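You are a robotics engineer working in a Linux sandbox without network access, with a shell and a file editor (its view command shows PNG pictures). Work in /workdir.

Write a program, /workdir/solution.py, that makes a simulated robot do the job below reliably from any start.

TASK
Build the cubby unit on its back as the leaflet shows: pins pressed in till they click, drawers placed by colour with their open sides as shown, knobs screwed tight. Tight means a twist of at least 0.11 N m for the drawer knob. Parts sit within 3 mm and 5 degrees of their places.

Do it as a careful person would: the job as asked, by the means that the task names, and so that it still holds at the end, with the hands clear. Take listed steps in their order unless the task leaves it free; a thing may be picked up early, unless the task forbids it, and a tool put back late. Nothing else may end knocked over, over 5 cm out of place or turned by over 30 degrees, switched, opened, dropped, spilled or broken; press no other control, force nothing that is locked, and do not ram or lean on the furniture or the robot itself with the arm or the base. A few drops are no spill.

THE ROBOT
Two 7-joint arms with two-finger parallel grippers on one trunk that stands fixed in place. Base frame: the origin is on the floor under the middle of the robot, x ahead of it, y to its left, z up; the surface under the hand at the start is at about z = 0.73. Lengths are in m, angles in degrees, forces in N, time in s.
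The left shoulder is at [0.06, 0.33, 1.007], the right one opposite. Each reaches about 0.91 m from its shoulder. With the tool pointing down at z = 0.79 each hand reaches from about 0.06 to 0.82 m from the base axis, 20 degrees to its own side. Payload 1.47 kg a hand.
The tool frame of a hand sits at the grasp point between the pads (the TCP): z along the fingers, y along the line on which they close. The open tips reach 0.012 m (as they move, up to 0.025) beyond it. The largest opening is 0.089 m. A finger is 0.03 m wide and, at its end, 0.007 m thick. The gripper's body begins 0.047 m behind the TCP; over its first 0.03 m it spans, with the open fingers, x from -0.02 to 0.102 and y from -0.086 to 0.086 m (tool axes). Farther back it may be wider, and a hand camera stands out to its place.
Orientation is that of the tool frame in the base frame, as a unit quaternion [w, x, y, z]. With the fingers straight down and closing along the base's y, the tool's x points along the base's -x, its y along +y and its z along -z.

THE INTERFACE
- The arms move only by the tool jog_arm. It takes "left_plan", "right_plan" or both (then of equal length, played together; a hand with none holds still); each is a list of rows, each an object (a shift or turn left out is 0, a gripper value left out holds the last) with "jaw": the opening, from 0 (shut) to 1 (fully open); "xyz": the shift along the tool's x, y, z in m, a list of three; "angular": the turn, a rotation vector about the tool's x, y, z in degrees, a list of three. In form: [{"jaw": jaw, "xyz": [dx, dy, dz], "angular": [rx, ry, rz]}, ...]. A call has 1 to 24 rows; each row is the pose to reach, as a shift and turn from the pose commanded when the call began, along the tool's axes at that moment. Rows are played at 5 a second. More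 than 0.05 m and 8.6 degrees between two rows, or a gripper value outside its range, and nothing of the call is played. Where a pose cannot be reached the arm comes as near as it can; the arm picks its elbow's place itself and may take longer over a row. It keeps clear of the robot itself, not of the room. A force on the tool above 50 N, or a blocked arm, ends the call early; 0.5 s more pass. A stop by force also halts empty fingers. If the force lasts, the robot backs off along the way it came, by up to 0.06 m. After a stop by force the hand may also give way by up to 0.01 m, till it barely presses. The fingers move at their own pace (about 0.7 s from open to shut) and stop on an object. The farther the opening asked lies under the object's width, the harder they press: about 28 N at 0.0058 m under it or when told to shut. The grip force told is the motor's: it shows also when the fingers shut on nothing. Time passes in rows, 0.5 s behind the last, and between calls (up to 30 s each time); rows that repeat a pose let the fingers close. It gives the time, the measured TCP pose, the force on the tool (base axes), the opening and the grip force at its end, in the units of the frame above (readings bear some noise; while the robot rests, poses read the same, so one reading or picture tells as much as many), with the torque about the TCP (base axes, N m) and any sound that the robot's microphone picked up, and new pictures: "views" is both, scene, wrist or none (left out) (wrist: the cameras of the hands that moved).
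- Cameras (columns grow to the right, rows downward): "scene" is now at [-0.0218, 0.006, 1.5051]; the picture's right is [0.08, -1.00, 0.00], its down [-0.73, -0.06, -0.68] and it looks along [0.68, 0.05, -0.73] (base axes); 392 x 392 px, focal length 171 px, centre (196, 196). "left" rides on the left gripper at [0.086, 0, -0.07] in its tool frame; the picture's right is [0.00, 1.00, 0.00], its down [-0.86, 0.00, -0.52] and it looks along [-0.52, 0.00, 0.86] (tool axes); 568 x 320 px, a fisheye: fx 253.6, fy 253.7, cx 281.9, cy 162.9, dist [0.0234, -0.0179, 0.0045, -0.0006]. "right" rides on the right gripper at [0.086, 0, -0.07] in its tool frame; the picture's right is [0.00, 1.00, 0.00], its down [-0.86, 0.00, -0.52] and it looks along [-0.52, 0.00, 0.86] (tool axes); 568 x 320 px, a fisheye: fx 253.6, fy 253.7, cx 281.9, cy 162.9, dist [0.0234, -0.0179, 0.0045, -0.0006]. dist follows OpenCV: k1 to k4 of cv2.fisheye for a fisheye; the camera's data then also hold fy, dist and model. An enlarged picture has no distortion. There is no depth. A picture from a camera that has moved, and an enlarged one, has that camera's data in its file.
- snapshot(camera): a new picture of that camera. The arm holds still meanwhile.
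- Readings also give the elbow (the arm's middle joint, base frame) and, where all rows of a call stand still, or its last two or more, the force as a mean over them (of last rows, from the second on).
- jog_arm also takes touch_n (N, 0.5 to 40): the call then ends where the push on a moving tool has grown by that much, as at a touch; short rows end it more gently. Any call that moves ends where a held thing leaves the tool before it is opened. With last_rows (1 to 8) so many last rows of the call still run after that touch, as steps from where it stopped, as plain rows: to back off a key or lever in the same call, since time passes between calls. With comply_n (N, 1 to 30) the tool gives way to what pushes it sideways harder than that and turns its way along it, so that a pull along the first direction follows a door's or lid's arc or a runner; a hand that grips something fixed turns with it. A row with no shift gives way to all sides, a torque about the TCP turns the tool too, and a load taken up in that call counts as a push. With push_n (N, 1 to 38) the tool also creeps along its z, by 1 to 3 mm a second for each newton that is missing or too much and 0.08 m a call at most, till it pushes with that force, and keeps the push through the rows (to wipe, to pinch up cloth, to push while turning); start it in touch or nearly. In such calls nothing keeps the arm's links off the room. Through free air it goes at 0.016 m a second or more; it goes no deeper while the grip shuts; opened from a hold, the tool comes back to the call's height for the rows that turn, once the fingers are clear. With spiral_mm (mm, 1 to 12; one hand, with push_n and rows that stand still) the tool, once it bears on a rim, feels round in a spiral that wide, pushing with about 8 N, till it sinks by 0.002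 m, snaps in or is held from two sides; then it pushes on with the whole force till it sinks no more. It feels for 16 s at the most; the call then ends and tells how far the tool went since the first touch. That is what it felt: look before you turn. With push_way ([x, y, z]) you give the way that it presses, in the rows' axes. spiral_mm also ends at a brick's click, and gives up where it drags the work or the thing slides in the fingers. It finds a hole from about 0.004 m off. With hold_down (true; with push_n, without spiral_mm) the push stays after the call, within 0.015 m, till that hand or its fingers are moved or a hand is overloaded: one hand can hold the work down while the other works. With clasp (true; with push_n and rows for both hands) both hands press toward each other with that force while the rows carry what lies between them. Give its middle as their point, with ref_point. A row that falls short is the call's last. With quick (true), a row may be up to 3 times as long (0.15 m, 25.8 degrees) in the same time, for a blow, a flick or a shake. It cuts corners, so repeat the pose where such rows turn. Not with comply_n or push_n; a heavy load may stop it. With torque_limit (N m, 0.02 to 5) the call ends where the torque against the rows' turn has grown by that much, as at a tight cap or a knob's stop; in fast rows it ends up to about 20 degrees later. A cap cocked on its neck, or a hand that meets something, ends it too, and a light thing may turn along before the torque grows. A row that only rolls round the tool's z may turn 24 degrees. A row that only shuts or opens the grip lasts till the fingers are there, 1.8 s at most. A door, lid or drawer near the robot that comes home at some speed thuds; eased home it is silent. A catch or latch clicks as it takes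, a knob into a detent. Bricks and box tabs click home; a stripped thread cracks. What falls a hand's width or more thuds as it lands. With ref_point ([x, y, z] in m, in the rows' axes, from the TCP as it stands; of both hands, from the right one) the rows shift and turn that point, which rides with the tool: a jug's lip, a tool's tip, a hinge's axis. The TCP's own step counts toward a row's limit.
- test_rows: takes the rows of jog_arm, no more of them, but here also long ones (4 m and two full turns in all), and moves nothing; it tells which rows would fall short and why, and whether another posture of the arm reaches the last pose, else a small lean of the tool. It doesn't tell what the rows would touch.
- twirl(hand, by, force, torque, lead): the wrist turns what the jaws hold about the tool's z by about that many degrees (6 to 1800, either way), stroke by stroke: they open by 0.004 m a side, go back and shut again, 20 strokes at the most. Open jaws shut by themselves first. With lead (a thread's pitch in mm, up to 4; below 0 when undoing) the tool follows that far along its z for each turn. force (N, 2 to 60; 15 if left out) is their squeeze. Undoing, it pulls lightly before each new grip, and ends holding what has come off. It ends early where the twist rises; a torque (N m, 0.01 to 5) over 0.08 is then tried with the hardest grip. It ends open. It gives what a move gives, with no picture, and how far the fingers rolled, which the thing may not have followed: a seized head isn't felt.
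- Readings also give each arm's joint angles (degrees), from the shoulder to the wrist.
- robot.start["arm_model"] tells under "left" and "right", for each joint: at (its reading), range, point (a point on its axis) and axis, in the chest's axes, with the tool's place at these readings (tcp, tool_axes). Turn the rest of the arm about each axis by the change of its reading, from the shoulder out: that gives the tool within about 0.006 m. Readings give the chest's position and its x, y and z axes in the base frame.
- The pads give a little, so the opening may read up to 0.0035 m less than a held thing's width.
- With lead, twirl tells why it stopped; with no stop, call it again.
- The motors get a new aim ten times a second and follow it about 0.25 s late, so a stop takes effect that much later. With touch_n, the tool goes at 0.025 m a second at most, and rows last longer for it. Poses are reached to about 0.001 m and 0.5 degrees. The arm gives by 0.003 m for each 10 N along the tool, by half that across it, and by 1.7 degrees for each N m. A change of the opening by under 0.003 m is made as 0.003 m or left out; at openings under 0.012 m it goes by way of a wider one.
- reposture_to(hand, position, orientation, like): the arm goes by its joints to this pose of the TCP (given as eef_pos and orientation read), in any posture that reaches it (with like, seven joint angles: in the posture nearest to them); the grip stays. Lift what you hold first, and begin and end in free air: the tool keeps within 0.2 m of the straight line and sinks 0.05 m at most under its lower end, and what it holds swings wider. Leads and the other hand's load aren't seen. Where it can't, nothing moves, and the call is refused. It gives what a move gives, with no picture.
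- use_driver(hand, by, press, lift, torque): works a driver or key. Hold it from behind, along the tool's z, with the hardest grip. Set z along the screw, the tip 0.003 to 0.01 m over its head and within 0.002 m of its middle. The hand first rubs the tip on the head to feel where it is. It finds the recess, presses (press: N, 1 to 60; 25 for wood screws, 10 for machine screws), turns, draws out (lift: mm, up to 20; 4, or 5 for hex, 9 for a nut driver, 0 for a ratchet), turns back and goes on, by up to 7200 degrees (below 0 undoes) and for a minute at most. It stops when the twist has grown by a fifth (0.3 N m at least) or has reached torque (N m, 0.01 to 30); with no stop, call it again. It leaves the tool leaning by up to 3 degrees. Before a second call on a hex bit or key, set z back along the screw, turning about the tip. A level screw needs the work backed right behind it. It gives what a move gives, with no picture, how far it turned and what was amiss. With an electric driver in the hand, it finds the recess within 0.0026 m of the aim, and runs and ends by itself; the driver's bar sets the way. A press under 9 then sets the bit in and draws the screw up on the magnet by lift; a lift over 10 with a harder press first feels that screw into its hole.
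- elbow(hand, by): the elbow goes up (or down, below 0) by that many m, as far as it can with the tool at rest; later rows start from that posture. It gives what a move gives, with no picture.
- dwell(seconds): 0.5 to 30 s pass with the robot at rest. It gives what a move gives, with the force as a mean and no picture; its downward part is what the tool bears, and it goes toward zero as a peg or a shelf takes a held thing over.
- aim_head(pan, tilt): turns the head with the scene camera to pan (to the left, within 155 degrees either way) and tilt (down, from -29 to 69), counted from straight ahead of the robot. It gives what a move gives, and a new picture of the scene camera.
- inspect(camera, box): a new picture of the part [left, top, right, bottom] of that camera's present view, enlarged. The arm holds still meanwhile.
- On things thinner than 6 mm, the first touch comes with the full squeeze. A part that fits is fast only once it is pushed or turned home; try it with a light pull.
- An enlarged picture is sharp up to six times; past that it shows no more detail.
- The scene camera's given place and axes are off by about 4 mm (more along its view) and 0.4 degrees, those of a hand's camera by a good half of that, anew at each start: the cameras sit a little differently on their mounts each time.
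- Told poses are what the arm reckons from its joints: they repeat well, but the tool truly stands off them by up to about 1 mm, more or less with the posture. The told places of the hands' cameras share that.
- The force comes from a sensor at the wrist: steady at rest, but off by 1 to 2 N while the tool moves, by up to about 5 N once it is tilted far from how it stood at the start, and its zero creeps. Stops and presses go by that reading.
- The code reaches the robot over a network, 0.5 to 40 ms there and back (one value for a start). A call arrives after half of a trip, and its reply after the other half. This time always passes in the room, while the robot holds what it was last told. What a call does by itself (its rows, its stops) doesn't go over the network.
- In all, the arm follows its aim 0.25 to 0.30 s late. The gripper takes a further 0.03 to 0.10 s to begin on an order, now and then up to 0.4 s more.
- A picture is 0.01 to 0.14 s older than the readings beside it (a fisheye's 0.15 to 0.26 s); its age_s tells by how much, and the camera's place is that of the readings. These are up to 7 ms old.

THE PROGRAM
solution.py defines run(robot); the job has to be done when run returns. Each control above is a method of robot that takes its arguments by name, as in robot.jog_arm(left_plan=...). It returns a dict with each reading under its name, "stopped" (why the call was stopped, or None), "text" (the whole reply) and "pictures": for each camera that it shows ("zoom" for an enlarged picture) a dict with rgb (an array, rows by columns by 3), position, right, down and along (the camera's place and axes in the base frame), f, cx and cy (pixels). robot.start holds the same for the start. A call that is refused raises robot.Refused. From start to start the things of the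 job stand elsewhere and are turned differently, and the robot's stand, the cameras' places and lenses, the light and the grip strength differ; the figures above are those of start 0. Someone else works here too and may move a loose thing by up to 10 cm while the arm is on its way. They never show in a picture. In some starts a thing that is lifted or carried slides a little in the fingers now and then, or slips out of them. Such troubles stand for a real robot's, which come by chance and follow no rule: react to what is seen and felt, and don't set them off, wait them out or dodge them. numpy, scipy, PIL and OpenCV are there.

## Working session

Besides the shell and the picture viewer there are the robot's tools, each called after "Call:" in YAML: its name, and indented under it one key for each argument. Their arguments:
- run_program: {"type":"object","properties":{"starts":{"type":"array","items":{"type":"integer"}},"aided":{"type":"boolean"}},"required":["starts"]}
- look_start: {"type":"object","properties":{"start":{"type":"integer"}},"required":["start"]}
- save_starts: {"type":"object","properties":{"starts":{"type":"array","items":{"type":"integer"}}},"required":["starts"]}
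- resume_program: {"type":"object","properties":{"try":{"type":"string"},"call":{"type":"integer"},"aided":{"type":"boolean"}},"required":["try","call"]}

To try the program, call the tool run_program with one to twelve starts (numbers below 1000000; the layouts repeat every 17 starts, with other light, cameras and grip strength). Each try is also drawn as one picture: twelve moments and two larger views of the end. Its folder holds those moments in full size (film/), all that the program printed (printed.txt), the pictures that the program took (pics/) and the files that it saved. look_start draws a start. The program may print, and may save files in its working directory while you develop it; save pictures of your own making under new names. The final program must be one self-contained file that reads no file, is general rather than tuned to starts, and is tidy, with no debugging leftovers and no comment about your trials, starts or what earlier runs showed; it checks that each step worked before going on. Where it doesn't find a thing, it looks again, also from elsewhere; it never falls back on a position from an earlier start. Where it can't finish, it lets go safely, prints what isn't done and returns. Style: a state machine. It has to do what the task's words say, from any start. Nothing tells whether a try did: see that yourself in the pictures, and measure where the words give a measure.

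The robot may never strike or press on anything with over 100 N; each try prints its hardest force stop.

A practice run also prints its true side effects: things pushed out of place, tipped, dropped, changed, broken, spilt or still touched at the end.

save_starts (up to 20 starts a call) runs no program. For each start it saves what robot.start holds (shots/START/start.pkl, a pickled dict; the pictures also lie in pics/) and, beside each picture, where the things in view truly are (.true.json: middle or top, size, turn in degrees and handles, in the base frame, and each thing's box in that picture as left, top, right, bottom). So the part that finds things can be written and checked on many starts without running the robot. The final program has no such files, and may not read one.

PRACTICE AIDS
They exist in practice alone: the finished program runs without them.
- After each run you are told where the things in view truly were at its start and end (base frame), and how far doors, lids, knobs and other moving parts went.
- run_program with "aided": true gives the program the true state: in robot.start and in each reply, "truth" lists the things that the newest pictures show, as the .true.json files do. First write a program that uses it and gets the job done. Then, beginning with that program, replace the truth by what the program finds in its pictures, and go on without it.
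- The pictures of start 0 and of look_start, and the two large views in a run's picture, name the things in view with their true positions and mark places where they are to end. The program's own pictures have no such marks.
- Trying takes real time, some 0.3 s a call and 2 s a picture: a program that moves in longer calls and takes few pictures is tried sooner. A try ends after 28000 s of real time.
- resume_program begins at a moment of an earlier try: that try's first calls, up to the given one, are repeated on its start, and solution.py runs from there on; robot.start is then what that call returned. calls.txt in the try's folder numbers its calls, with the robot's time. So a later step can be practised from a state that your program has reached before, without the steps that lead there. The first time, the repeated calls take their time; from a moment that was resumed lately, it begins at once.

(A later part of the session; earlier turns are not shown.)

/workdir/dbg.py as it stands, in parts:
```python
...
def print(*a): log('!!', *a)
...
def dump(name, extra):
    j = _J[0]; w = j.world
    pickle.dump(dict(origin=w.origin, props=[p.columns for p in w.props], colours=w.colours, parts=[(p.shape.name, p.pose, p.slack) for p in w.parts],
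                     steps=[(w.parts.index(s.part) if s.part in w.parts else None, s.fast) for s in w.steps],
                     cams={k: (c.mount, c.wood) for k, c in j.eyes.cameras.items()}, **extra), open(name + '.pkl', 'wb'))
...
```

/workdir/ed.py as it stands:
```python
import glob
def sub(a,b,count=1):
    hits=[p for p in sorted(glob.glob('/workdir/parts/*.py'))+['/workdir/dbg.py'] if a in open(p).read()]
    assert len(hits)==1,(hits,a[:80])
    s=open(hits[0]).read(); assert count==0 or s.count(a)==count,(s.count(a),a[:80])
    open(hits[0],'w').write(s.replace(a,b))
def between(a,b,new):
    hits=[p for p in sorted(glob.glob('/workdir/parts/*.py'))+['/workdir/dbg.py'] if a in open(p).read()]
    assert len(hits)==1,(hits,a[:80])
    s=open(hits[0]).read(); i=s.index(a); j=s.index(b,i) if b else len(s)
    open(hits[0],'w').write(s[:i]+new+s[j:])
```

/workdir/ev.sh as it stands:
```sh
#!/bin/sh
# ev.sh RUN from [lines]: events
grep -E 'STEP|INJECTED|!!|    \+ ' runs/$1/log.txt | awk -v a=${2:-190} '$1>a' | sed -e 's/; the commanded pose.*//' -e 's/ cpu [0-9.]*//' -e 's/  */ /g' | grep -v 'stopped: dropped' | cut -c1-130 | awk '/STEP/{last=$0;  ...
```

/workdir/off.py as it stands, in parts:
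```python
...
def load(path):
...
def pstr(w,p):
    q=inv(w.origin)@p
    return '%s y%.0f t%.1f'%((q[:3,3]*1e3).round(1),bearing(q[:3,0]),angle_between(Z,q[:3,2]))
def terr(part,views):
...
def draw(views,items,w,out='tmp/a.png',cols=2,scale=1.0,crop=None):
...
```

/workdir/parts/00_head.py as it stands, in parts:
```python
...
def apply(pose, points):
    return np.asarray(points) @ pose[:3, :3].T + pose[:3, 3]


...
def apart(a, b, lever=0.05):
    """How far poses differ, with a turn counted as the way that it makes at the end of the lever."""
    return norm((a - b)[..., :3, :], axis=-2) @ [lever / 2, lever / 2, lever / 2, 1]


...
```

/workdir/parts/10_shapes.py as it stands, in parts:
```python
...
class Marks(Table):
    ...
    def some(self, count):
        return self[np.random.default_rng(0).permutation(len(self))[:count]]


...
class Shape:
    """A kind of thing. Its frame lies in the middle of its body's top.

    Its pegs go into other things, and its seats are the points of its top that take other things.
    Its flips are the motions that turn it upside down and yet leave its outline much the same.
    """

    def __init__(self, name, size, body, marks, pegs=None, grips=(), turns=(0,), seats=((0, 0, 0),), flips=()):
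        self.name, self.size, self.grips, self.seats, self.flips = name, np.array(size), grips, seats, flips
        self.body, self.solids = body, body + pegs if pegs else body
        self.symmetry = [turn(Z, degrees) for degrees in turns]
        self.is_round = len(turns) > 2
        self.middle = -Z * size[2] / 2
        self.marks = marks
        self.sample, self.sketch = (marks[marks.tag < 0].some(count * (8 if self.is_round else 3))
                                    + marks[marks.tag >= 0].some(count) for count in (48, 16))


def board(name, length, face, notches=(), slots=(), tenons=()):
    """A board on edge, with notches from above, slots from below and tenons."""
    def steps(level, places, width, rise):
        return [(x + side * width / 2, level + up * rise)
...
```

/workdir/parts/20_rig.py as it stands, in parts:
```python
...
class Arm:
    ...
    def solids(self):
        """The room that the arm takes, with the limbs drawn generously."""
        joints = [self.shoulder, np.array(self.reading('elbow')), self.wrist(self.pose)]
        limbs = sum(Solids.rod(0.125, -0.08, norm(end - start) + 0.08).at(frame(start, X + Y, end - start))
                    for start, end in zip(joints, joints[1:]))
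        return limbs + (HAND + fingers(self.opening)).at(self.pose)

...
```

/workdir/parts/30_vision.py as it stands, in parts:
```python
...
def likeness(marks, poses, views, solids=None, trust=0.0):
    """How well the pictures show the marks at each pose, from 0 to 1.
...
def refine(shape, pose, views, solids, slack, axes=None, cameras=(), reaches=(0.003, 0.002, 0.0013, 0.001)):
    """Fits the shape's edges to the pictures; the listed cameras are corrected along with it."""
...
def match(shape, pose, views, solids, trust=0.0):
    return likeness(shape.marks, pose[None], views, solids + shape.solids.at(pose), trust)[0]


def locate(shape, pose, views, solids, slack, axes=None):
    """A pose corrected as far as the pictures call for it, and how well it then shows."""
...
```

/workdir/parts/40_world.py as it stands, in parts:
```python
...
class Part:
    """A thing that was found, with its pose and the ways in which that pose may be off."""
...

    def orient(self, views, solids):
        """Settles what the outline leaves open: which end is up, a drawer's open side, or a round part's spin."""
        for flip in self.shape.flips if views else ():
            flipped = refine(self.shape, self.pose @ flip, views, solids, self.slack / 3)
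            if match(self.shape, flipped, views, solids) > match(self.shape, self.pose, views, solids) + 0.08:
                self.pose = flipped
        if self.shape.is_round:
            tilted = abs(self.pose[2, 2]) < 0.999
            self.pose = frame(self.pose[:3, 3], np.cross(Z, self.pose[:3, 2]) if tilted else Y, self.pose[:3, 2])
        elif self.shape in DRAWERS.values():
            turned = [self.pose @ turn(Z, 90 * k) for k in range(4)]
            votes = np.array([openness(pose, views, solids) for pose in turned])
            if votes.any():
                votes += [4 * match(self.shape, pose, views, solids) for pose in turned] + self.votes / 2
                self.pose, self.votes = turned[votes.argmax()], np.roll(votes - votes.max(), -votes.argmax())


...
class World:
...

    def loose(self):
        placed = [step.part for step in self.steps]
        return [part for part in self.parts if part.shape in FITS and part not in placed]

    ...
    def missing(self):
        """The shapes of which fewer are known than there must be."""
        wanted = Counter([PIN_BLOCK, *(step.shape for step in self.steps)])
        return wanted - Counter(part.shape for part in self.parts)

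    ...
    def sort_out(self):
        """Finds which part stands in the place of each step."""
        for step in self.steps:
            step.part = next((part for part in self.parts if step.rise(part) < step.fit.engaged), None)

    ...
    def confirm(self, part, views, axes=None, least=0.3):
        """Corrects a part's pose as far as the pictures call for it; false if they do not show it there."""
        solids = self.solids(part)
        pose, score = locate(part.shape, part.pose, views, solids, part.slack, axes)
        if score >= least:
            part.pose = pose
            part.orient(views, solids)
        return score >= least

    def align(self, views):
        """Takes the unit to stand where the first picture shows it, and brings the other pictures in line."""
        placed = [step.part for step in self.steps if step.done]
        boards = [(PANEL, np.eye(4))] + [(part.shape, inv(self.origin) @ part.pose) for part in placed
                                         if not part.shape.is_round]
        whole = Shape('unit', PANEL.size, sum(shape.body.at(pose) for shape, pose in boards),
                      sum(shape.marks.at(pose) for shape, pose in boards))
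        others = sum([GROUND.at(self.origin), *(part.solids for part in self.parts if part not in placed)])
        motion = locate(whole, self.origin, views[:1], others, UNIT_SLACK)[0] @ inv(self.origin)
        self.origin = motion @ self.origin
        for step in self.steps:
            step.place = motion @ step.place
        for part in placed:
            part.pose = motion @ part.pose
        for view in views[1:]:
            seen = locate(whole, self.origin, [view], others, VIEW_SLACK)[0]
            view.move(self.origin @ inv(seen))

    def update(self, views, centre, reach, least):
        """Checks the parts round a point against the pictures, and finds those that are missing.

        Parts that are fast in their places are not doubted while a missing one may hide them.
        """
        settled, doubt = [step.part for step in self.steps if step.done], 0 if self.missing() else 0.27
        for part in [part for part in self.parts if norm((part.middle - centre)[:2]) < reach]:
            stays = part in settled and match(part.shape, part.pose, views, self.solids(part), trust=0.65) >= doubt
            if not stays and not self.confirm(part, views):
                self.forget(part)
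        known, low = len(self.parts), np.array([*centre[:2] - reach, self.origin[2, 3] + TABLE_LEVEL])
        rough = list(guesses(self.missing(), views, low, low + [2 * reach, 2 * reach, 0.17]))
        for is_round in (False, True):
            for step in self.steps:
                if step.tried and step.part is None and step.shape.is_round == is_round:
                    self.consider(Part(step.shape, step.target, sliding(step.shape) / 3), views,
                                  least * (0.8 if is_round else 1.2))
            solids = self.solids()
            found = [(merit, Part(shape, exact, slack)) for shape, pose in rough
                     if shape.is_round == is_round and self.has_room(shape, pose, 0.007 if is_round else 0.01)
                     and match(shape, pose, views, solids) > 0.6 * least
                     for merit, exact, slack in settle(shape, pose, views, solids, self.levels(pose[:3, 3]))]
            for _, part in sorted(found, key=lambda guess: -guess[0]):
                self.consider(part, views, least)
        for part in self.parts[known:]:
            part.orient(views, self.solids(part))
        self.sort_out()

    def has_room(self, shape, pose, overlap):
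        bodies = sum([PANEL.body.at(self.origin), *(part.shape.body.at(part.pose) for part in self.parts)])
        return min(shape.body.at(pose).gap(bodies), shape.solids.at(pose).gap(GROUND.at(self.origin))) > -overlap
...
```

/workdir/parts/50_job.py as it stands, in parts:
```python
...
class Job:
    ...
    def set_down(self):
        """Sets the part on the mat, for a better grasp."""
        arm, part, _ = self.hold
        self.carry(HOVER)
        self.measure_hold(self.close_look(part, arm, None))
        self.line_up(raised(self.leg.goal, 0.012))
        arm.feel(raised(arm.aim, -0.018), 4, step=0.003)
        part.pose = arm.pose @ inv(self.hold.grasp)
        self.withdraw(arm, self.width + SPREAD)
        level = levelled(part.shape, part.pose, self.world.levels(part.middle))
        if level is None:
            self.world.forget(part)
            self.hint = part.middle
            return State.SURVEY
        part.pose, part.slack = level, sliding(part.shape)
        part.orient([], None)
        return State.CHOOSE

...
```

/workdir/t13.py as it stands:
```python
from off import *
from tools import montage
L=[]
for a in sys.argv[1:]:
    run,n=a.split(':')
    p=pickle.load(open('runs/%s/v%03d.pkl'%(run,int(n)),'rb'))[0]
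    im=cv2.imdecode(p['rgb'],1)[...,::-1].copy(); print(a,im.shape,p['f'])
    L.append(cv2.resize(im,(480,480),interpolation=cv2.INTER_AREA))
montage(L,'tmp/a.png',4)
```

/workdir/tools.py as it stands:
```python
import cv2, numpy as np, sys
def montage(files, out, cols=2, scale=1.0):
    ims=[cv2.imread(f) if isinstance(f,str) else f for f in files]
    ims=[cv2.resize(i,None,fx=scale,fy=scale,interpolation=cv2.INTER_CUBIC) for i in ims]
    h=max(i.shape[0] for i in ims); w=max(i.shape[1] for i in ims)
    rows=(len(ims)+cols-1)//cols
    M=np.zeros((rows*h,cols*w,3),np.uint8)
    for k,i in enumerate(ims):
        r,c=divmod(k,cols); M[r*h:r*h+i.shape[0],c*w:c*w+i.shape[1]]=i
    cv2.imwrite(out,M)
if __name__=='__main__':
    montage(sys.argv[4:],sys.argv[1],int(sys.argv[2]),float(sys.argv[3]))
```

View /workdir/tmp/a.png

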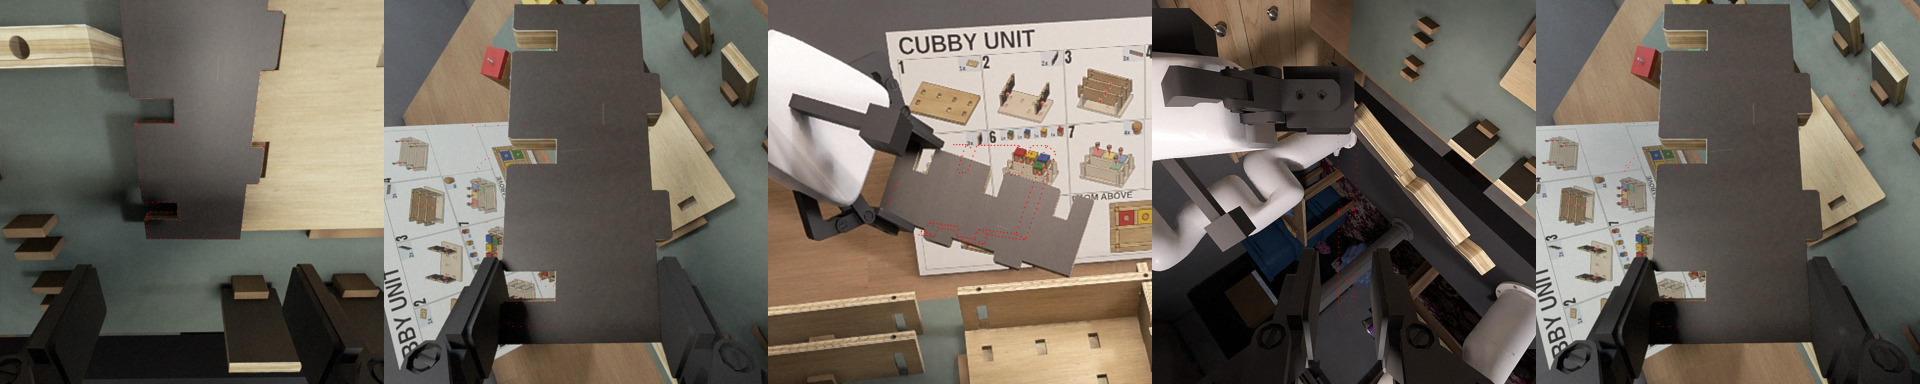

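```bash
cd /workdir && ./ev.sh 033_start78 170 40; grep -n -E 'STEP 10 ' runs/033_start78/log.txt | cut -c1-60; awk '/STEP 10 /{f=1} /STEP 11 /{f=0} f' runs/033_start78/log.txt | grep -v test_rows | sed -e 's/  */ /g' | cut -c1-150 | tail -22
```

```text
 202.8 + divider 0.56 [-159.1 0.4 66. ] y90 t0.0 ERR[ 0.6 0.9 -0.2] ty0.0 tt0
 202.8 + divider 0.54 [-158.7 95.2 66. ] y-89 t0.0 ERR[ 0.9 0.7 -0.2] ty0.0 tt0
 202.8 + divider 0.52 [-159.2 -94.8 66. ] y90 t0.0 ERR[ 0.6 0.7 -0.2] ty0.0 tt0
 202.8 + knob 0.49 [-120.3 -113.1 10. ] y-0 t0.0 ERR[ 0.5 0.4 -0.2] ty-62.0 tt0
 202.8 + locking pin 0.42 [-190.1 -103.3 35.9] y-0 t0.0 ERR[ 0.8 0.2 -0.2] ty-155.0 tt0
 255.3 STEP 1 side panel left [-90. 268.7 65.9] y90 t0.0 lean 0 roll -76 g [ 0. 0. -15.1] w12 FIT 0.0
 273.5 INJECTED DROP at [-67.3 226.5 138.1] y-68 t179.9
 286.2 + side panel 0.57 [-90. 267.9 66. ] y91 t0.0 ERR[ 0.6 0.6 -0.1] ty1.0 tt0
 286.2 STEP 1 side panel left [-90. 267.9 66. ] y91 t0.0 lean 0 roll -75 g [ 0. 0. -15.1] w12 FIT 0.0
 301.8 !! PICK: the left hand was stopped: stopped in row 3 (left hand): the held thing left the tool
 317.6 + side panel 0.58 [-36.4 268.1 45.7] y90 t59.6 ERR[-0.3 0.7 0.9] ty0.0 tt60
 345.0 STEP 1 side panel left [-36.4 268.1 45.7] y90 t59.6 lean 34 roll 113 g [ 60.3 13.8 -35. ] w70 HAND_OVER 11.3
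 354.4 !! PICK: the side panel is not where it was
 374.6 + side panel 0.45 [-26.7 268. 16.9] y-90 t89.6 ERR[-0. 0.7 0.5] ty119.0 tt90
 427.5 STEP 2 shelf board left [-179.8 398.8 57.9] y60 t0.0 lean 15 roll 67 g [ -5.4 0. -15.9] w12 FIT 0.8
 450.9 INJECTED DROP at [-89.5 245.9 173.4] y3 t174.6
 465.4 + shelf board 0.62 [-109.1 279.2 27.7] y-166 t62.3 ERR[-0.3 0.6 2.4] ty14.0 tt61
 536.8 STEP 4 shelf board left [-108.8 280.1 27.7] y-166 t62.3 lean 28 roll 6 g [ -0. -19.3 -35. ] w70 HAND_OVER 13.3
 557.6 INJECTED DROP at [-121.2 262.6 164.2] y3 t147.5
 572.3 + shelf board 0.62 [-113. 286.1 22.4] y14 t67.0 ERR[-0.9 -0.2 1.8] ty14.0 tt66
 572.3 STEP 4 shelf board left [-113. 286.1 22.4] y14 t67.0 lean 23 roll 8 g [ 0. 19.3 -35. ] w70 HAND_OVER 13.3
 584.1 !! PICK: the fingers missed the shelf board
 604.3 + shelf board 0.65 [-25.7 320.5 -6. ] y17 t90.0 ERR[-1.2 0.5 -0.1] ty17.0 tt90
 813.5 STEP 9 divider right [-160.7 -96.2 65.9] y90 t0.0 lean 0 roll 63 g [ 0. 0. -15.1] w12 FIT 0.0
 829.1 INJECTED DROP at [-81. -69.7 167.3] y53 t179.9
 842.4 + divider 0.57 [-151. 32.2 57.2] y-90 t19.5 ERR[ 2.2 0.5 -6.5] ty0.0 tt161
 975.0 STEP 12 green drawer right [ -43. -207.6 68. ] y177 t0.0 lean 0 roll -102 g [0. 0. 8.7] w53 FIT 1.0
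 993.3 INJECTED DROP at [ -42.3 -207.7 163.4] y-93 t179.9
1010.8 + green drawer 0.57 [ -43.9 -207.7 68. ] y177 t0.0 ERR[-0. 0.9 0.4] ty177.0 tt0
1044.2 STEP 13 blue drawer right [ 114.9 -182.8 67.9] y15 t0.0 lean 0 roll 97 g [0. 0. 8.7] w53 FIT 1.0
1064.8 INJECTED DROP at [ 79.1 -133.1 193. ] y60 t179.8
1077.9 + blue drawer 0.66 [ 96.9 -154.7 68. ] y-2 t0.0 ERR[-0.1 1.1 0.4] ty-2.0 tt0
1077.9 STEP 13 blue drawer right [ 96.9 -154.7 68. ] y-2 t0.0 lean 0 roll 76 g [0. 0. 8.7] w53 FIT 1.0
1093.0 !! PICK: the right hand was stopped: stopped in row 3 (right hand): the held thing left the tool
1110.5 + blue drawer 0.63 [ 95. -158.2 68. ] y9 t0.0 ERR[-0. 0.7 0.4] ty9.0 tt0
1181.8 STEP 15 red drawer right [ 86.4 -335.1 68. ] y19 t0.0 lean 0 roll 114 g [0. 0. 8.7] w53 FIT 2.7
1222.8 !! Not done: knob, knob, knob, knob.
248: 911.7 STEP 10 divider right [-150.6   32.7   57.2] y-90
 911.7 STEP 10 divider right [-150.6 32.7 57.2] y-90 t19.5 lean 20 roll 43 g [-10. 0. -15.1] w12 FIT 2.0 cpu 0.4
 911.7 PICK #631
 916.2 confirm divider [137] True 0.58>0.65 d [ 0.5 -0.7 -0.7] rot 0.4 [-150.1 31.9 56.5] y-88 t19.3 ERR[ 2.4 -0.4 -7.3] ty0.0 tt161
 923.6 leg FIT [32. 33.3 70. ] y180 t0.0 2.0
 923.6 FIT #640
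 930.5 align [-0.1 0.4] -0.00 aside [-1.2 2. -1.1] eye [ 34. 343. 294.]
 930.5 confirm divider [138, 139] True 0.44>0.45 d [ 0.3 -0. -0.1] rot 0.3 [ 32. 33.7 177.8] y-180 t0.1 ERR[-0.2 0.1 -8.2] ty-90.0 tt180
 942.0 align [0. 0.8] -0.03 aside [-0.2 1.6 -0.9] eye [ 34. 342. 294.]
 942.0 confirm divider [140, 141] True 0.49>0.48 d [ 0.2 -0. -0.1] rot 0.1 [32.2 33.3 69.9] y-0 t0.1 ERR[ 0. 1.4 -8.1] ty-90.0 tt180
```

```bash
cd /workdir && cat > t36.py <<'EOF'
from off import *
from multiprocessing import Pool
from scipy.spatial import cKDTree
def clues(shape):
    m=shape.marks[shape.marks.tag<0]
    d=norm(apply(shape.flips[0],m.point)[:,None]-m.point,axis=2).min(1)
    return m[d>0.003]
C={s:clues(s) for s in (SIDE,SHELF,DIVIDER)}
def one(f):
    d=pickle.load(open(f,'rb'))
    if d['parts'][d['part']][0] not in ('side panel','shelf board','divider'): return
    w,views,d=load(f); p=w.parts[d['part']]; S=w.solids(p); sh=p.shape
    pose,score=locate(sh,p.pose,views,S,p.slack,d['axes'])
    if score<.3: return
    fl=refine(sh,pose@sh.flips[0],views,S,p.slack/3)
    a,b=(match(sh,q,views,S) for q in (pose,fl))
    c,e=(likeness(C[sh],q[None],views,S+sh.solids.at(q),0.4)[0] for q in (pose,pose@sh.flips[0]))
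    p.pose=pose
    return f,sh.name,len(views),b-a,e-c,c,e,pstr(w,pose),terr(p,views)[1]
if __name__=='__main__':
    print({s.name:(len(C[s]),(s.marks.tag<0).sum()) for s in C})
    F=sorted(glob.glob('runs/033_start7[24589]/c*.pkl')+glob.glob('runs/033_start8[01]/c*.pkl')+glob.glob('runs/032_start6[0-5]/c*.pkl'))
    R=[r for r in Pool(os.cpu_count()).map(one,F) if r]
    pickle.dump(R,open('tmp/flip.pkl','wb'))
    for n in ('side panel','shelf board','divider'):
        Q=[r for r in R if r[1]==n]; print(n,len(Q),'whole',np.percentile([r[3] for r in Q],[5,50,95,100]).round(2).tolist(),'clues',np.percentile([r[4] for r in Q],[5,50,95,100]).round(2).tolist())
        for r in sorted(Q,key=lambda r:-r[4])[:8]: print('  ',r[0][5:],r[2],'%.2f %.2f (%.2f %.2f)'%r[3:7],*r[7:])
EOF
nproc; time python3 t36.py
```

```text
2
{'side panel': (182, 406), 'shelf board': (108, 502), 'divider': (34, 154)}
side panel 124 whole [-0.27, -0.2, -0.02, 0.03] clues [-0.11, -0.08, -0.02, -0.0]
   033_start79/c036.pkl 1 -0.04 -0.00 (0.10 0.10) [-80.5 269.5  66. ] y90 t0.0 ERR[ 4.6 -1.1 -0.1] ty0.0 tt7
   033_start74/c163.pkl 1 -0.04 -0.01 (0.10 0.10) [  -7.7 -106.1   75.9] y-0 t19.8 ERR[-0.4 -0.3  1.2] ty-91.0 tt20
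   033_start74/c176.pkl 1 -0.04 -0.01 (0.11 0.10) [   2.7 -106.6   77.9] y-0 t11.6 ERR[ 0.6 -0.   0.9] ty-91.0 tt11
   033_start74/c158.pkl 1 -0.02 -0.02 (0.11 0.10) [ -26.6 -108.7   76. ] y11 t18.9 ERR[ 0.5 -0.5  1.1] ty-80.0 tt19
   032_start64/c042.pkl 1 -0.06 -0.02 (0.12 0.10) [-88.  269.7  65.9] y90 t0.0 ERR[-0.2  0.1  0.3] ty0.0 tt0
   033_start74/c149.pkl 1 0.01 -0.02 (0.10 0.08) [202.8 -90.8  56.5] y-168 t113.1 ERR[ 3.9  0.9 -1.9] ty-86.0 tt113
   032_start63/c036.pkl 1 -0.04 -0.02 (0.13 0.11) [-89.1 271.5  66. ] y90 t0.0 ERR[-0.4  0.1  0. ] ty0.0 tt0
   032_start62/c036.pkl 1 -0.06 -0.02 (0.12 0.10) [-148.9  269.6   65.9] y90 t0.0 ERR[ 0.4  0.6 -0. ] ty0.0 tt0
shelf board 326 whole [-0.1, -0.06, -0.01, 0.03] clues [-0.11, -0.09, -0.01, 0.03]
   032_start65/c078.pkl 2 0.02 0.03 (0.08 0.11) [-61.8   0.3  70. ] y91 t0.0 ERR[2.4 1.8 0. ] ty90.0 tt0
   032_start65/c084.pkl 2 0.01 0.02 (0.08 0.10) [-61.2   0.4  70. ] y91 t0.0 ERR[1.8 1.9 0. ] ty90.0 tt0
   032_start65/c082.pkl 2 0.01 0.01 (0.09 0.10) [-61.6   0.4  70. ] y91 t0.0 ERR[1.7 2.5 0. ] ty90.0 tt0
   032_start65/c092.pkl 2 0.00 0.01 (0.10 0.10) [-63.4   0.1  70. ] y90 t0.0 ERR[0.9 1.9 0. ] ty90.0 tt0
   032_start65/c080.pkl 2 0.01 0.00 (0.09 0.10) [-62.    0.1  70. ] y91 t0.0 ERR[1.6 2.  0. ] ty90.0 tt0
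   032_start64/c047.pkl 1 -0.01 0.00 (0.13 0.13) [-29.6 300.5  57.9] y-90 t0.0 ERR[-0.   1.2  0.3] ty-90.0 tt0
   032_start65/c068.pkl 2 -0.01 0.00 (0.10 0.10) [66.3  0.2 70. ] y90 t0.0 ERR[2.2 1.8 0.1] ty90.0 tt0
   032_start65/c088.pkl 2 -0.02 -0.00 (0.10 0.10) [-63.5   0.   70. ] y90 t0.0 ERR[0.6 2.2 0. ] ty90.0 tt0
divider 117 whole [-0.15, -0.04, 0.0, 0.07] clues [-0.11, -0.06, -0.02, 0.08]
   033_start78/c138.pkl 2 0.07 0.08 (0.03 0.10) [ 33.3  33.6 180.3] y180 t0.3 ERR[ 1.1  0.  -5.7] ty-90.0 tt180
   032_start64/c090.pkl 2 -0.04 0.02 (0.05 0.07) [ 33.6  32.1 178.6] y0 t0.5 ERR[ 0.7 -0.3  1.1] ty-90.0 tt1
   033_start78/c143.pkl 2 -0.02 0.02 (0.04 0.05) [-32.  -31.9 178.7] y0 t0.2 ERR[-0.2  0.8  0.6] ty-90.0 tt0
   033_start78/c140.pkl 2 0.04 0.01 (0.13 0.14) [32.1 33.  70.6] y0 t0.2 ERR[-0.   1.2 -7.5] ty-90.0 tt180
   032_start61/c092.pkl 2 -0.04 -0.01 (0.05 0.04) [ 32.2  33.2 178.8] y0 t0.3 ERR[-0.  -0.6  0.9] ty-90.0 tt0
   033_start75/c091.pkl 2 -0.05 -0.02 (0.06 0.04) [ 32.  -33.9 177.8] y-180 t0.1 ERR[-0.1 -0.2  0.8] ty90.0 tt0
   032_start62/c088.pkl 2 -0.04 -0.02 (0.03 0.02) [ 33.7  33.6 178.1] y0 t0.2 ERR[0.6 0.1 1. ] ty90.0 tt0
   032_start61/c103.pkl 2 -0.02 -0.02 (0.07 0.05) [-31.6 -32.7 177.5] y-0 t0.1 ERR[ 0.  -0.1 -0.4] ty-90.0 tt0
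real	2m1.870s
user	3m14.096s
sys	0m11.957s
```

```bash
cd /workdir && python3 - <<'EOF'
from ed import *
sub('''    Its flips are the motions that turn it upside down and yet leave its outline much the same.
    """

    def __init__(self, name, size, body, marks, pegs=None, grips=(), turns=(0,), seats=((0, 0, 0),), flips=()):
''','''    Its flips are the motions that turn it upside down and yet leave its outline much the same;
    its clues are the marks that tell the two ways apart.
    """

    def __init__(self, name, size, body, marks, pegs=None, grips=(), turns=(0,), seats=((0, 0, 0),), flips=()):
''')
sub('''                                    + marks[marks.tag >= 0].some(count) for count in (48, 16))
''','''                                    + marks[marks.tag >= 0].some(count) for count in (48, 16))
        for flip in flips:
            edges = marks.point[marks.tag < 0]
            alike = norm(apply(flip, marks.point)[:, None] - edges, axis=2).min(1) < 0.003
            self.clues = marks[(marks.tag >= 0) | ~alike | self.is_round]
''')
between('''        for flip in self.shape.flips if views else ():''','''        if self.shape.is_round:
            tilted''','''        for flip in self.shape.flips if views else ():
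            poses = self.pose, refine(self.shape, self.pose @ flip, views, solids, self.slack / 3)
            kept, flipped = (likeness(self.shape.clues, pose[None], views, solids + self.shape.solids.at(pose),
                                      trust=0.4 * (not self.shape.is_round))[0] for pose in poses)
            self.pose = poses[int(flipped > kept + (0.08 if self.shape.is_round else 0.15))]
''')
EOF
cat > t36.py <<'EOF'
from off import *
from multiprocessing import Pool
def one(f):
    d=pickle.load(open(f,'rb'))
    if d['parts'][d['part']][0] not in ('side panel','shelf board','divider'): return
    w,views,d=load(f); p=w.parts[d['part']]; S=w.solids(p); sh=p.shape
    pose,score=locate(sh,p.pose,views,S,p.slack,d['axes'])
    fl=refine(sh,pose@sh.flips[0],views,S,p.slack/3)
    a,b=(match(sh,q,views,S) for q in (pose,fl))
    c,e=(likeness(sh.clues,q[None],views,S+sh.solids.at(q),0.4)[0] for q in (pose,fl))
    p.pose=pose
    return f,sh.name,len(views),b-a,e-c,c,e,pstr(w,pose),terr(p,views)[1],score,d['axes'] is not None
if __name__=='__main__':
    F=sorted(glob.glob('runs/033_start7[24589]/c*.pkl')+glob.glob('runs/033_start8[01]/c*.pkl')+glob.glob('runs/032_start6[0-5]/c*.pkl'))
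    R=[r for r in Pool(os.cpu_count()).map(one,F) if r]
    pickle.dump(R,open('tmp/flip.pkl','wb'))
    for n in ('side panel','shelf board','divider'):
        Q=[r for r in R if r[1]==n and r[9]>.3]; print(n,len(Q),'whole',np.percentile([r[3] for r in Q],[5,50,95,100]).round(2).tolist(),'clues',np.percentile([r[4] for r in Q],[5,50,95,100]).round(2).tolist())
        for r in sorted(Q,key=lambda r:-r[4])[:4]: print('  ',r[0][5:],r[2],'%.2f %.2f (%.2f %.2f)'%r[3:7],*r[7:9])
        print('  in hand scores',np.sort([r[9] for r in R if r[1]==n and r[10]]).round(2).tolist()[:25])
EOF
time python3 t36.py
```

```text
side panel 124 whole [-0.27, -0.2, -0.02, 0.03] clues [-0.47, -0.37, -0.07, -0.0]
   033_start79/c036.pkl 1 -0.04 -0.00 (0.46 0.45) [-80.5 269.5  66. ] y90 t0.0 ERR[ 4.6 -1.1 -0.1] ty0.0 tt7
   033_start74/c163.pkl 1 -0.04 -0.05 (0.44 0.39) [  -7.7 -106.1   75.9] y-0 t19.8 ERR[-0.4 -0.3  1.2] ty-91.0 tt20
   033_start74/c158.pkl 1 -0.02 -0.05 (0.44 0.39) [ -26.6 -108.7   76. ] y11 t18.9 ERR[ 0.5 -0.5  1.1] ty-80.0 tt19
   033_start74/c176.pkl 1 -0.04 -0.05 (0.44 0.38) [   2.7 -106.6   77.9] y-0 t11.6 ERR[ 0.6 -0.   0.9] ty-91.0 tt11
  in hand scores [0.11, 0.11, 0.11, 0.11, 0.12, 0.12, 0.12, 0.12, 0.13, 0.13, 0.13, 0.13, 0.13, 0.13, 0.14, 0.39, 0.41, 0.45, 0.45, 0.46, 0.47, 0.48, 0.51, 0.51, 0.51]
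shelf board 326 whole [-0.1, -0.06, -0.01, 0.03] clues [-0.45, -0.36, -0.05, 0.15]
   032_start65/c078.pkl 2 0.02 0.15 (0.35 0.51) [-61.8   0.3  70. ] y91 t0.0 ERR[2.4 1.8 0. ] ty90.0 tt0
   032_start65/c084.pkl 2 0.01 0.07 (0.37 0.44) [-61.2   0.4  70. ] y91 t0.0 ERR[1.8 1.9 0. ] ty90.0 tt0
   032_start65/c082.pkl 2 0.01 0.07 (0.40 0.47) [-61.6   0.4  70. ] y91 t0.0 ERR[1.7 2.5 0. ] ty90.0 tt0
   032_start65/c092.pkl 2 0.00 0.03 (0.43 0.45) [-63.4   0.1  70. ] y90 t0.0 ERR[0.9 1.9 0. ] ty90.0 tt0
  in hand scores [0.45, 0.45, 0.48, 0.49, 0.49, 0.49, 0.5, 0.5, 0.51, 0.51, 0.51, 0.52, 0.52, 0.52, 0.53, 0.53, 0.53, 0.53, 0.53, 0.53, 0.54, 0.54, 0.54, 0.54, 0.54]
divider 117 whole [-0.15, -0.04, 0.0, 0.07] clues [-0.39, -0.24, -0.05, 0.29]
   033_start78/c138.pkl 2 0.07 0.29 (0.09 0.38) [ 33.3  33.6 180.3] y180 t0.3 ERR[ 1.1  0.  -5.7] ty-90.0 tt180
   032_start64/c090.pkl 2 -0.04 0.07 (0.21 0.27) [ 33.6  32.1 178.6] y0 t0.5 ERR[ 0.7 -0.3  1.1] ty-90.0 tt1
   033_start78/c140.pkl 2 0.04 0.06 (0.44 0.50) [32.1 33.  70.6] y0 t0.2 ERR[-0.   1.2 -7.5] ty-90.0 tt180
   033_start78/c143.pkl 2 -0.02 0.05 (0.13 0.18) [-32.  -31.9 178.7] y0 t0.2 ERR[-0.2  0.8  0.6] ty-90.0 tt0
  in hand scores [0.48, 0.48, 0.5, 0.51, 0.51, 0.52, 0.54, 0.55, 0.55, 0.55, 0.56, 0.57, 0.57, 0.57, 0.57, 0.58, 0.58, 0.58, 0.58, 0.58, 0.58, 0.59, 0.59, 0.59, 0.59]
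real	2m0.890s
user	3m10.514s
sys	0m10.173s
```

```bash
cd /workdir && python3 - <<'EOF'
from ed import *
sub('''    def orient(self, views, solids):
        """Settles what the outline leaves open: which end is up, a drawer's open side, or a round part's spin."""
        for flip in self.shape.flips if views else ():''','''    def orient(self, views, solids, may_flip=True):
        """Settles what the outline leaves open: which end is up, a drawer's open side, or a round part's spin."""
        for flip in self.shape.flips if may_flip else ():''')
sub("part.orient([], None)","part.orient([], None, may_flip=False)")
sub('''            part.pose = pose
            part.orient(views, solids)
''','''            may_flip, part.pose = part not in self.settled(), pose
            part.orient(views, solids, may_flip)
''')
sub('''    def loose(self):''','''    def settled(self):
        return [step.part for step in self.steps if step.done]

    def loose(self):''')
sub('''        placed = [step.part for step in self.steps if step.done]
        boards''','''        placed = self.settled()
        boards''')
sub('''        settled, doubt = [step.part for step in self.steps if step.done], 0 if self.missing() else 0.27
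''','''        settled, doubt = self.settled(), 0 if self.missing() else 0.27
''')
sub('''            part.orient(views, self.solids(part))
        self.sort_out()
''','''            part.orient(views, self.solids(part))
        self.sort_out()
        if settled and not doubt and not self.missing():
            self.update(views, centre, reach, least)
''')
sub("Parts that are fast in their places are not doubted while a missing one may hide them.","Parts that are fast in their places are doubted only once no missing one may hide them.")
EOF
grep -E '842\.4' runs/033_start78/log.txt | cut -c1-120; cat > t37.py <<'EOF'
from off import *
for f in sys.argv[1:]:
    w,views,d=load('runs/%s.pkl'%f)
    _o=Part.orient
    def orient(self,views,solids,may_flip=True):
        for flip in self.shape.flips if may_flip and self.shape is DIVIDER else ():
            poses = self.pose, refine(self.shape, self.pose @ flip, views, solids, self.slack / 3)
            print('   ',pstr(w,self.pose),[(likeness(self.shape.clues,p[None],views,solids+self.shape.solids.at(p),.4)[0].round(2).item(),match(self.shape,p,views,solids).round(2).item()) for p in poses])
        _o(self,views,solids,may_flip)
    Part.orient=orient
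    old=list(w.parts)
    if 'centre' in d: w.update(views,d['centre'],AREA_REACH,d['least'])
    else: w.confirm(w.parts[d['part']],views,d['axes']); old.pop(d['part'])
    Part.orient=_o
    print(f,'missing',{k.name:n for k,n in w.missing().items()})
    for p in w.parts:
        if p not in old: print('  +',p.shape.name,pstr(w,p.pose),terr(p,views)[1])
    if len(sys.argv)==2: draw(views,[(p.shape,p.pose) for p in w.parts if p not in old],w,cols=4,scale=.7,crop=([p for p in w.parts if p not in old][0].middle,.07))
EOF
python3 t37.py 033_start78/c137 033_start74/u049 033_start78/$(cd runs/033_start78; ls u1[0-3]*.pkl | tail -1 | cut -d. -f1)
```

```text
 842.4   update [124, 125, 126, 127] [-121.8  -83.6   20. ] y-0 t0.0 cpu 2 missing {}
 842.4     + divider 0.57 [-151.    32.2   57.2] y-90 t19.5 ERR[ 2.2  0.5 -6.5] ty0.0 tt161
 842.4 STEP 9 divider right [-160.3   93.8   65.9] y-89 t0.0 lean 0 roll 46 g [  0.    0.  -15.1] w12 FIT 0.0 cpu 0.5
 842.4 PICK #590
    [-150.1   31.9   56.5] y-88 t19.3 [(0.61, 0.53), (0.49, 0.5)]
033_start78/c137 missing {}
  + divider [-150.1   31.9   56.5] y-88 t19.3 ERR[ 2.4 -0.4 -7.3] ty0.0 tt161
033_start74/u049 missing {}
  + shelf board [ -5.6 238.4  14.5] y-103 t90.6 ERR[0.1 0.3 0.9] ty-103.0 tt91
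    [-162.5   -1.1   65.9] y90 t0.0 [(0.57, 0.53), (0.37, 0.45)]
    [-151.    32.2   57.2] y-90 t19.5 [(0.56, 0.57), (0.63, 0.6)]
    [-162.9   -1.    65.9] y90 t0.0 [(0.6, 0.56), (0.37, 0.47)]
    [-151.    32.2   57.2] y-90 t19.5 [(0.56, 0.57), (0.62, 0.6)]
033_start78/u124 missing {}
  + divider [-151.    32.2   57.2] y-90 t19.5 ERR[ 2.2  0.5 -6.5] ty0.0 tt161
```

```bash
cd /workdir && python3 - <<'EOF'
import pickle
for n in list(range(46,66)):
    T=pickle.load(open('runs/033_start74/v%03d.pkl'%n,'rb'))[3]
    print(n,[(t['centre'],t['tilt']) for t in T if 'side' in t['name']])
EOF
python3 t13.py 033_start74:58 033_start74:59 033_start74:60 033_start74:61
```

```text
46 [([0.49, 0.0, 0.785], 0), ([0.49, -0.2, 0.785], 0)]
47 [([0.49, 0.0, 0.785], 0), ([0.49, -0.2, 0.785], 0)]
48 [([0.49, 0.0, 0.785], 0), ([0.49, -0.2, 0.785], 0)]
49 [([0.49, 0.0, 0.785], 0), ([0.49, -0.2, 0.785], 0)]
50 [([0.49, 0.0, 0.785], 0), ([0.49, -0.2, 0.785], 0)]
51 [([0.49, 0.0, 0.785], 0), ([0.49, -0.2, 0.785], 0)]
52 [([0.49, 0.0, 0.785], 0), ([0.49, -0.2, 0.785], 0)]
53 [([0.49, 0.0, 0.785], 0), ([0.49, -0.2, 0.785], 0)]
54 [([0.49, 0.0, 0.785], 0), ([0.49, -0.2, 0.785], 0)]
55 [([0.49, 0.0, 0.785], 0), ([0.49, -0.2, 0.785], 0)]
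56 [([0.49, 0.0, 0.785], 0), ([0.49, -0.2, 0.785], 0)]
57 [([0.49, 0.0, 0.785], 0), ([0.49, -0.2, 0.785], 0)]
58 [([0.49, 0.0, 0.785], 0), ([0.49, -0.2, 0.785], 0)]
59 [([0.49, 0.0, 0.785], 0), ([0.49, -0.2, 0.785], 0)]
60 [([0.491, -0.003, 0.793], 2), ([0.49, -0.201, 0.785], 0)]
61 [([0.491, -0.003, 0.793], 2), ([0.49, -0.201, 0.785], 0)]
62 [([0.491, 0.038, 0.757], 103), ([0.49, -0.201, 0.785], 0)]
63 [([0.491, 0.038, 0.757], 103), ([0.49, -0.201, 0.785], 0)]
64 [([0.492, 0.038, 0.76], 90), ([0.491, -0.202, 0.785], 2)]
65 [([0.492, 0.038, 0.76], 90), ([0.491, -0.202, 0.785], 2)]
033_start74:58 (568, 568, 3) 378.9
033_start74:59 (568, 568, 3) 391.0
033_start74:60 (568, 568, 3) 378.8
033_start74:61 (568, 568, 3) 402.1
```

View /workdir/tmp/a.png

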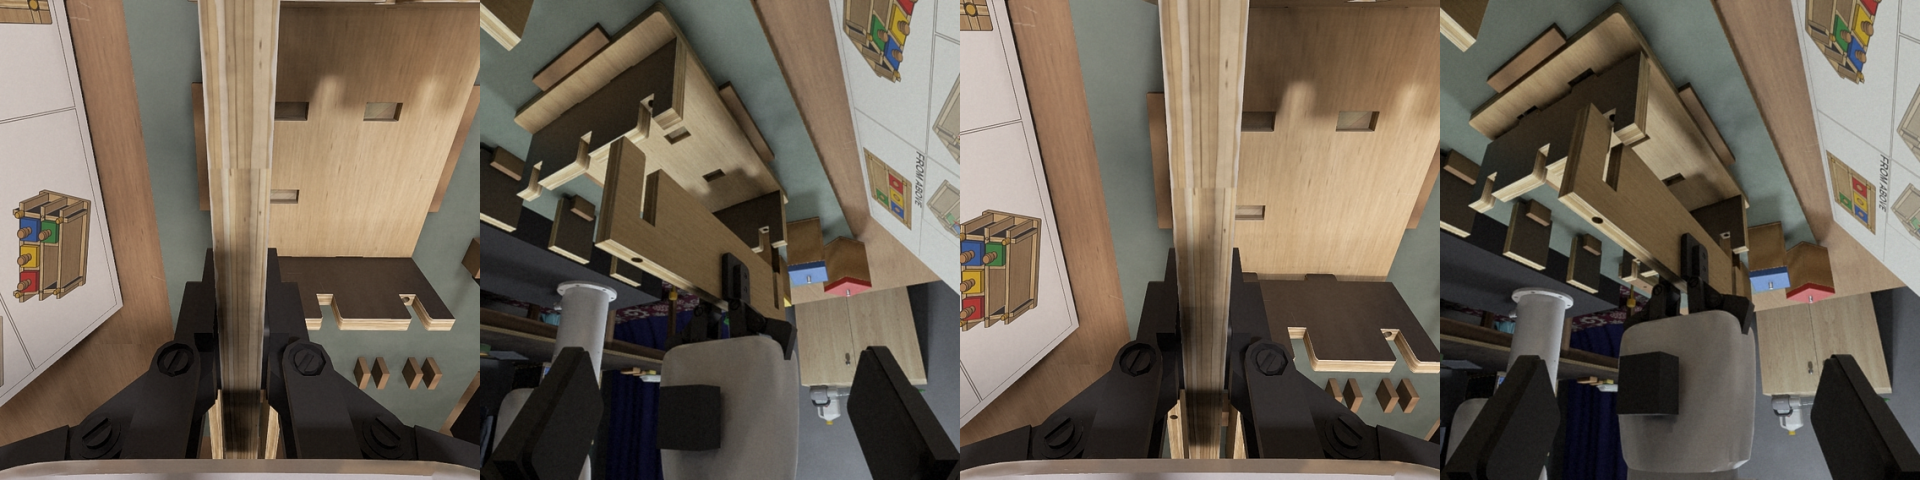

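```bash
cd /workdir && python3 - <<'EOF'
import glob,re,collections
C=collections.Counter(); N=collections.Counter()
for f in sorted(glob.glob('runs/02[1-7]*/log.txt')+glob.glob('runs/03[23]*/log.txt')):
    L=open(f).read().split('\n'); cur=None
    for i,l in enumerate(L):
        m=re.search(r' STEP (\d+) (\w+ \w+|\w+) (left|right)',l)
        if m: name=m[2].split()[-1]; st=m[1]
        if re.search(r' FIT #',l):
            j=next((j for j in range(i+1,len(L)) if re.search(r' (FASTEN|STEP|RECOVER|REVIEW|FINISH)',L[j])),len(L))
            seg=L[i:j]; N[name]+=1
            T=[k for k,x in enumerate(seg) if re.search(r"touch_n': (12|10|8|7|4)\}",x)]
            retry=[k for k in T if any(re.search(r'confirm .*\] True.* \[ *[-\d.]+ +[-\d.]+ +(1\d\d)\.',x) and (name in x) for x in seg[k:]) and sum('align' in x for x in seg[k:])>=(2 if j<len(L) and 'FASTEN' not in L[j] else 1)]
            if retry:
                C[name]+=1
                if name in('board','panel','divider'): print(f[5:-8],st,name,[re.search(r'tcp (\[.*?\])',seg[k])[1].replace('  ',' ') for k in T][:3], [re.search(r' t([\d.]+) ',x)[1] for x in seg if 'confirm' in x][:4])
print(C,N)
EOF
```

```text
021_start20 2 board ['[64.3 3.6 96.2]'] ['0.4', '1.8', '0.0']
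021_start30 4 board ['[-64.3 -1.3 79.4]'] ['0.1', '0.1', '0.1']
021_start32 2 board ['[64.5 3.5 99.6]'] ['0.2', '0.4', '0.1']
021_start33 2 board ['[ 64.9 -2.6 100.3]'] ['0.1', '0.5', '0.0']
021_start33 9 divider ['[ 32.9 -33.2 61.2]'] ['0.6', '0.1', '2.8']
021_start33 10 divider ['[ 32.9 32.5 122.5]'] ['0.4', '0.3', '2.6']
021_start34 11 divider ['[-32.5 -33.3 61.4]'] ['0.3', '0.4', '0.2']
022_start38 2 board ['[65.1 -0.2 76.7]', '[64.7 -0.3 74.3]', '[66.3 -2. 76.2]'] ['0.1', '0.3', '1.2', '0.2']
022_start38 2 board ['[64.7 0.5 84.7]', '[64.1 0.2 84.5]', '[65.2 0. 80. ]'] ['1.2', '0.3', '0.9', '1.8']
022_start38 2 board ['[68.9 16.1 95.2]', '[64.7 6.4 96. ]', '[65.7 0.2 95.7]'] ['5.3', '0.2', '13.5', '0.6']
022_start38 2 board ['[64.  9.7 58.9]', '[64.9 9.6 55.9]'] ['1.9', '0.5']
022_start39 4 board ['[-62.2 -5.2 78.1]'] ['0.1', '0.5', '0.1']
026_start40 10 divider ['[31.3 33. 60.7]'] ['0.2', '0.2', '1.9']
026_start42 9 divider ['[ 32.2 -33.3 63.9]', '[ 32. -32.8 57.2]'] ['0.2', '0.6', '0.0']
026_start42 11 divider ['[-32. -32.8 61.2]', '[-32.1 -32.9 60.7]', '[-31.6 -33.6 62. ]'] ['0.2', '0.2', '0.0', '0.2']
026_start43 11 divider ['[-32. -32.1 78.4]'] ['0.3', '0.3', '0.1']
026_start45 3 board ['[ 1.5 0.9 75.8]'] ['0.2', '1.2', '0.1']
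026_start45 10 divider ['[32.2 34.2 60.2]'] ['0.2', '0.5', '2.4']
026_start47 10 divider ['[31.5 35.1 62.7]'] ['0.3', '0.2', '2.8']
026_start48 10 divider ['[32.1 33. 61.4]'] ['0.2', '0.1', '0.1']
026_start48 11 divider ['[-32.1 -33.  61. ]'] ['0.2', '0.3', '0.1']
026_start49 3 board ['[ 0.7 -1.3 75.9]'] ['0.1', '0.3', '0.0']
026_start49 9 divider ['[ 33.1 -33.1 60.3]', '[ 33.5 -33.3 60.5]', '[ 33.9 -32.9 61.5]'] ['0.3', '0.1', '0.1', '0.5']
027_start50 2 board ['[ 64.5 -3.1 100.7]'] ['0.2', '0.2', '0.1']
027_start51 2 board ['[64.8 -1.4 96.2]'] ['0.2', '2.0', '0.1']
027_start51 10 divider ['[32.8 33. 60.7]'] ['0.6', '0.3', '0.1']
027_start57 11 divider ['[-31.8 -33.3 60.7]'] ['0.3', '0.4', '1.6']
032_start61 2 board ['[64.6 5.4 74.3]'] ['0.1', '0.1', '0.1']
032_start61 4 board ['[-63.3 -0.5 77.9]', '[-64.3 -0.2 76.4]', '[-63.8  0.1 76.1]'] ['0.3', '0.3', '0.1', '0.2']
032_start61 9 divider ['[ 31.5 -33.9 60.7]'] ['0.3', '0.1', '0.1']
032_start61 10 divider ['[ 31.8 33.8 121.7]', '[31.8 33.7 60.6]', '[ 32.4 33.9 122.2]'] ['0.2', '0.2', '0.3', '0.3']
032_start62 4 board ['[-64.5 -1.7 75.3]', '[-63.1 -1.1 78. ]', '[-64.1 -1.3 75.5]'] ['0.2', '0.2', '0.3', '0.3']
032_start62 10 divider ['[31.3 32.3 61.9]', '[31. 33. 62.]', '[ 31.8 33.3 123.6]'] ['0.1', '0.1', '0.3', '0.4']
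032_start66 9 divider ['[ 31.9 -33.1 61. ]', '[ 31.9 -32.8 60.9]', '[ 32.8 -32.4 122.5]'] ['0.1', '0.2', '0.1', '0.2']
032_start66 11 divider ['[-30.7 -33.2 61.2]', '[-31.4 -33.4 61.2]'] ['0.3', '0.2']
032_start67 2 board ['[ 63.5 -1.8 107.8]'] ['0.1', '0.3', '0.2', '0.1']
032_start67 10 divider ['[31.4 32.4 61.9]'] ['0.4', '0.3', '1.0']
032_start68 9 divider ['[ 32. -33.8 61.1]', '[ 32.1 -33.6 61.7]', '[ 32.7 -33.4 123.7]'] ['0.2', '0.1', '0.0', '0.1']
032_start68 10 divider ['[31. 31.7 61.4]', '[30.7 32.1 60.3]', '[31.4 31.7 62.1]'] ['0.3', '0.3', '0.4', '0.4']
032_start69 9 divider ['[ 31.3 -33.2 60.7]'] ['0.4', '0.2', '0.0']
032_start70 3 board ['[ 0.4 0.4 76.1]', '[ 0.  0.4 75.1]', '[ 0.4 0.2 76.7]'] ['0.4', '0.4', '0.5', '0.3']
032_start70 9 divider ['[ 31.2 -33.3 61. ]'] ['0.7', '0.2', '0.1']
033_start74 2 board ['[64.1 1.7 93.6]', '[65.1 -2.1 63. ]'] ['0.3', '3.1', '0.4']
033_start74 0 panel ['[  2.6 -101.1  63.6]', '[  2.3 -100.4  60.3]'] ['0.9', '3.3', '3.8', '0.9']
033_start74 2 board ['[ 65.6 -2.4 124.6]', '[ 65.3 -2.8 124.7]', '[ 66.1 -3.9 124.6]'] ['0.2', '0.4', '0.3', '0.1']
033_start74 2 board ['[ 64.9 -2.9 124.6]', '[ 64.4 -3. 124.6]', '[ 66.  -3. 124.4]'] ['0.1', '0.2', '0.3', '0.5']
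033_start74 2 board ['[ 65.8 -3.5 124.6]', '[ 64.7 -2.3 124.4]', '[ 66.5 -1.9 124.3]'] ['0.2', '0.2', '0.0', '0.1']
033_start74 2 board ['[ 65.1 -2.7 124. ]', '[ 64.8 -2.3 124. ]', '[ 66.5 -3.7 123.9]'] ['0.5', '0.2', '0.1', '0.2']
033_start74 2 board ['[ 65.2 -2.3 124.1]', '[ 64.2 -3.2 124. ]', '[ 65.5 -1.6 123.9]'] ['0.5', '0.4', '0.2', '0.3']
033_start74 2 board ['[ 65.  -2.2 123.8]', '[ 65.7 -3.4 123.9]', '[ 66.4 -3.4 124. ]'] ['0.1', '0.1', '0.1', '0.1']
033_start74 2 board ['[ 64.8 -2.7 123.7]', '[ 64.9 -3.6 123.8]', '[ 65.4 -3.5 123.8]'] ['0.3', '0.2', '0.3', '0.3']
033_start74 2 board ['[ 64.7 -3.3 123.5]', '[ 65.7 -3.7 123.7]', '[ 66.8 -3.7 123.6]'] ['0.1', '0.1', '0.2', '0.7']
033_start74 2 board ['[ 64.5 -3.1 123.4]', '[ 65.4 -3.2 123.4]', '[ 66.  -3.6 123.5]'] ['0.3', '0.4', '0.1', '0.2']
033_start74 2 board ['[ 65.1 -2.8 123.4]', '[ 65.5 -3.4 123.2]', '[ 66.3 -3. 123.3]'] ['0.3', '0.2', '0.2', '0.4']
033_start74 2 board ['[ 65.2 -3.6 123.2]', '[ 65.7 -3.5 123.3]', '[ 66.1 -3.5 123.2]'] ['0.3', '0.2', '0.2', '0.3']
033_start74 2 board ['[ 65.5 -2.5 123.1]', '[ 65.4 -3.7 123. ]', '[ 65.9 -2.7 123.2]'] ['0.3', '0.3', '0.4', '0.2']
033_start74 2 board ['[ 64.8 -3.5 123.1]', '[ 65.1 -3.1 122.8]', '[ 66.  -3.5 122.9]'] ['0.5', '0.3', '0.3', '0.4']
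033_start75 11 divider ['[-31.7 -33.5 61.2]'] ['0.5', '0.3', '2.3']
033_start77 11 divider ['[-30.7 -32.6 61.5]'] ['0.2', '0.2', '1.6']
033_start78 9 divider ['[ 32.5 -32.6 62.4]', '[ 32. -32.5 62.3]', '[ 32.2 -33.8 60.8]'] ['0.4', '0.1', '0.5']
033_start80 9 divider ['[ 32.3 -33.1 61.2]'] ['0.3', '0.4', '0.1']
033_start83 9 divider ['[ 31.9 -32.9 60.8]'] ['0.4', '0.4', '0.1']
Counter({'board': 32, 'divider': 29, 'knob': 14, 'pin': 8, 'drawer': 3, 'panel': 1}) Counter({'board': 194, 'drawer': 180, 'pin': 174, 'panel': 144, 'divider': 130, 'knob': 110})
```

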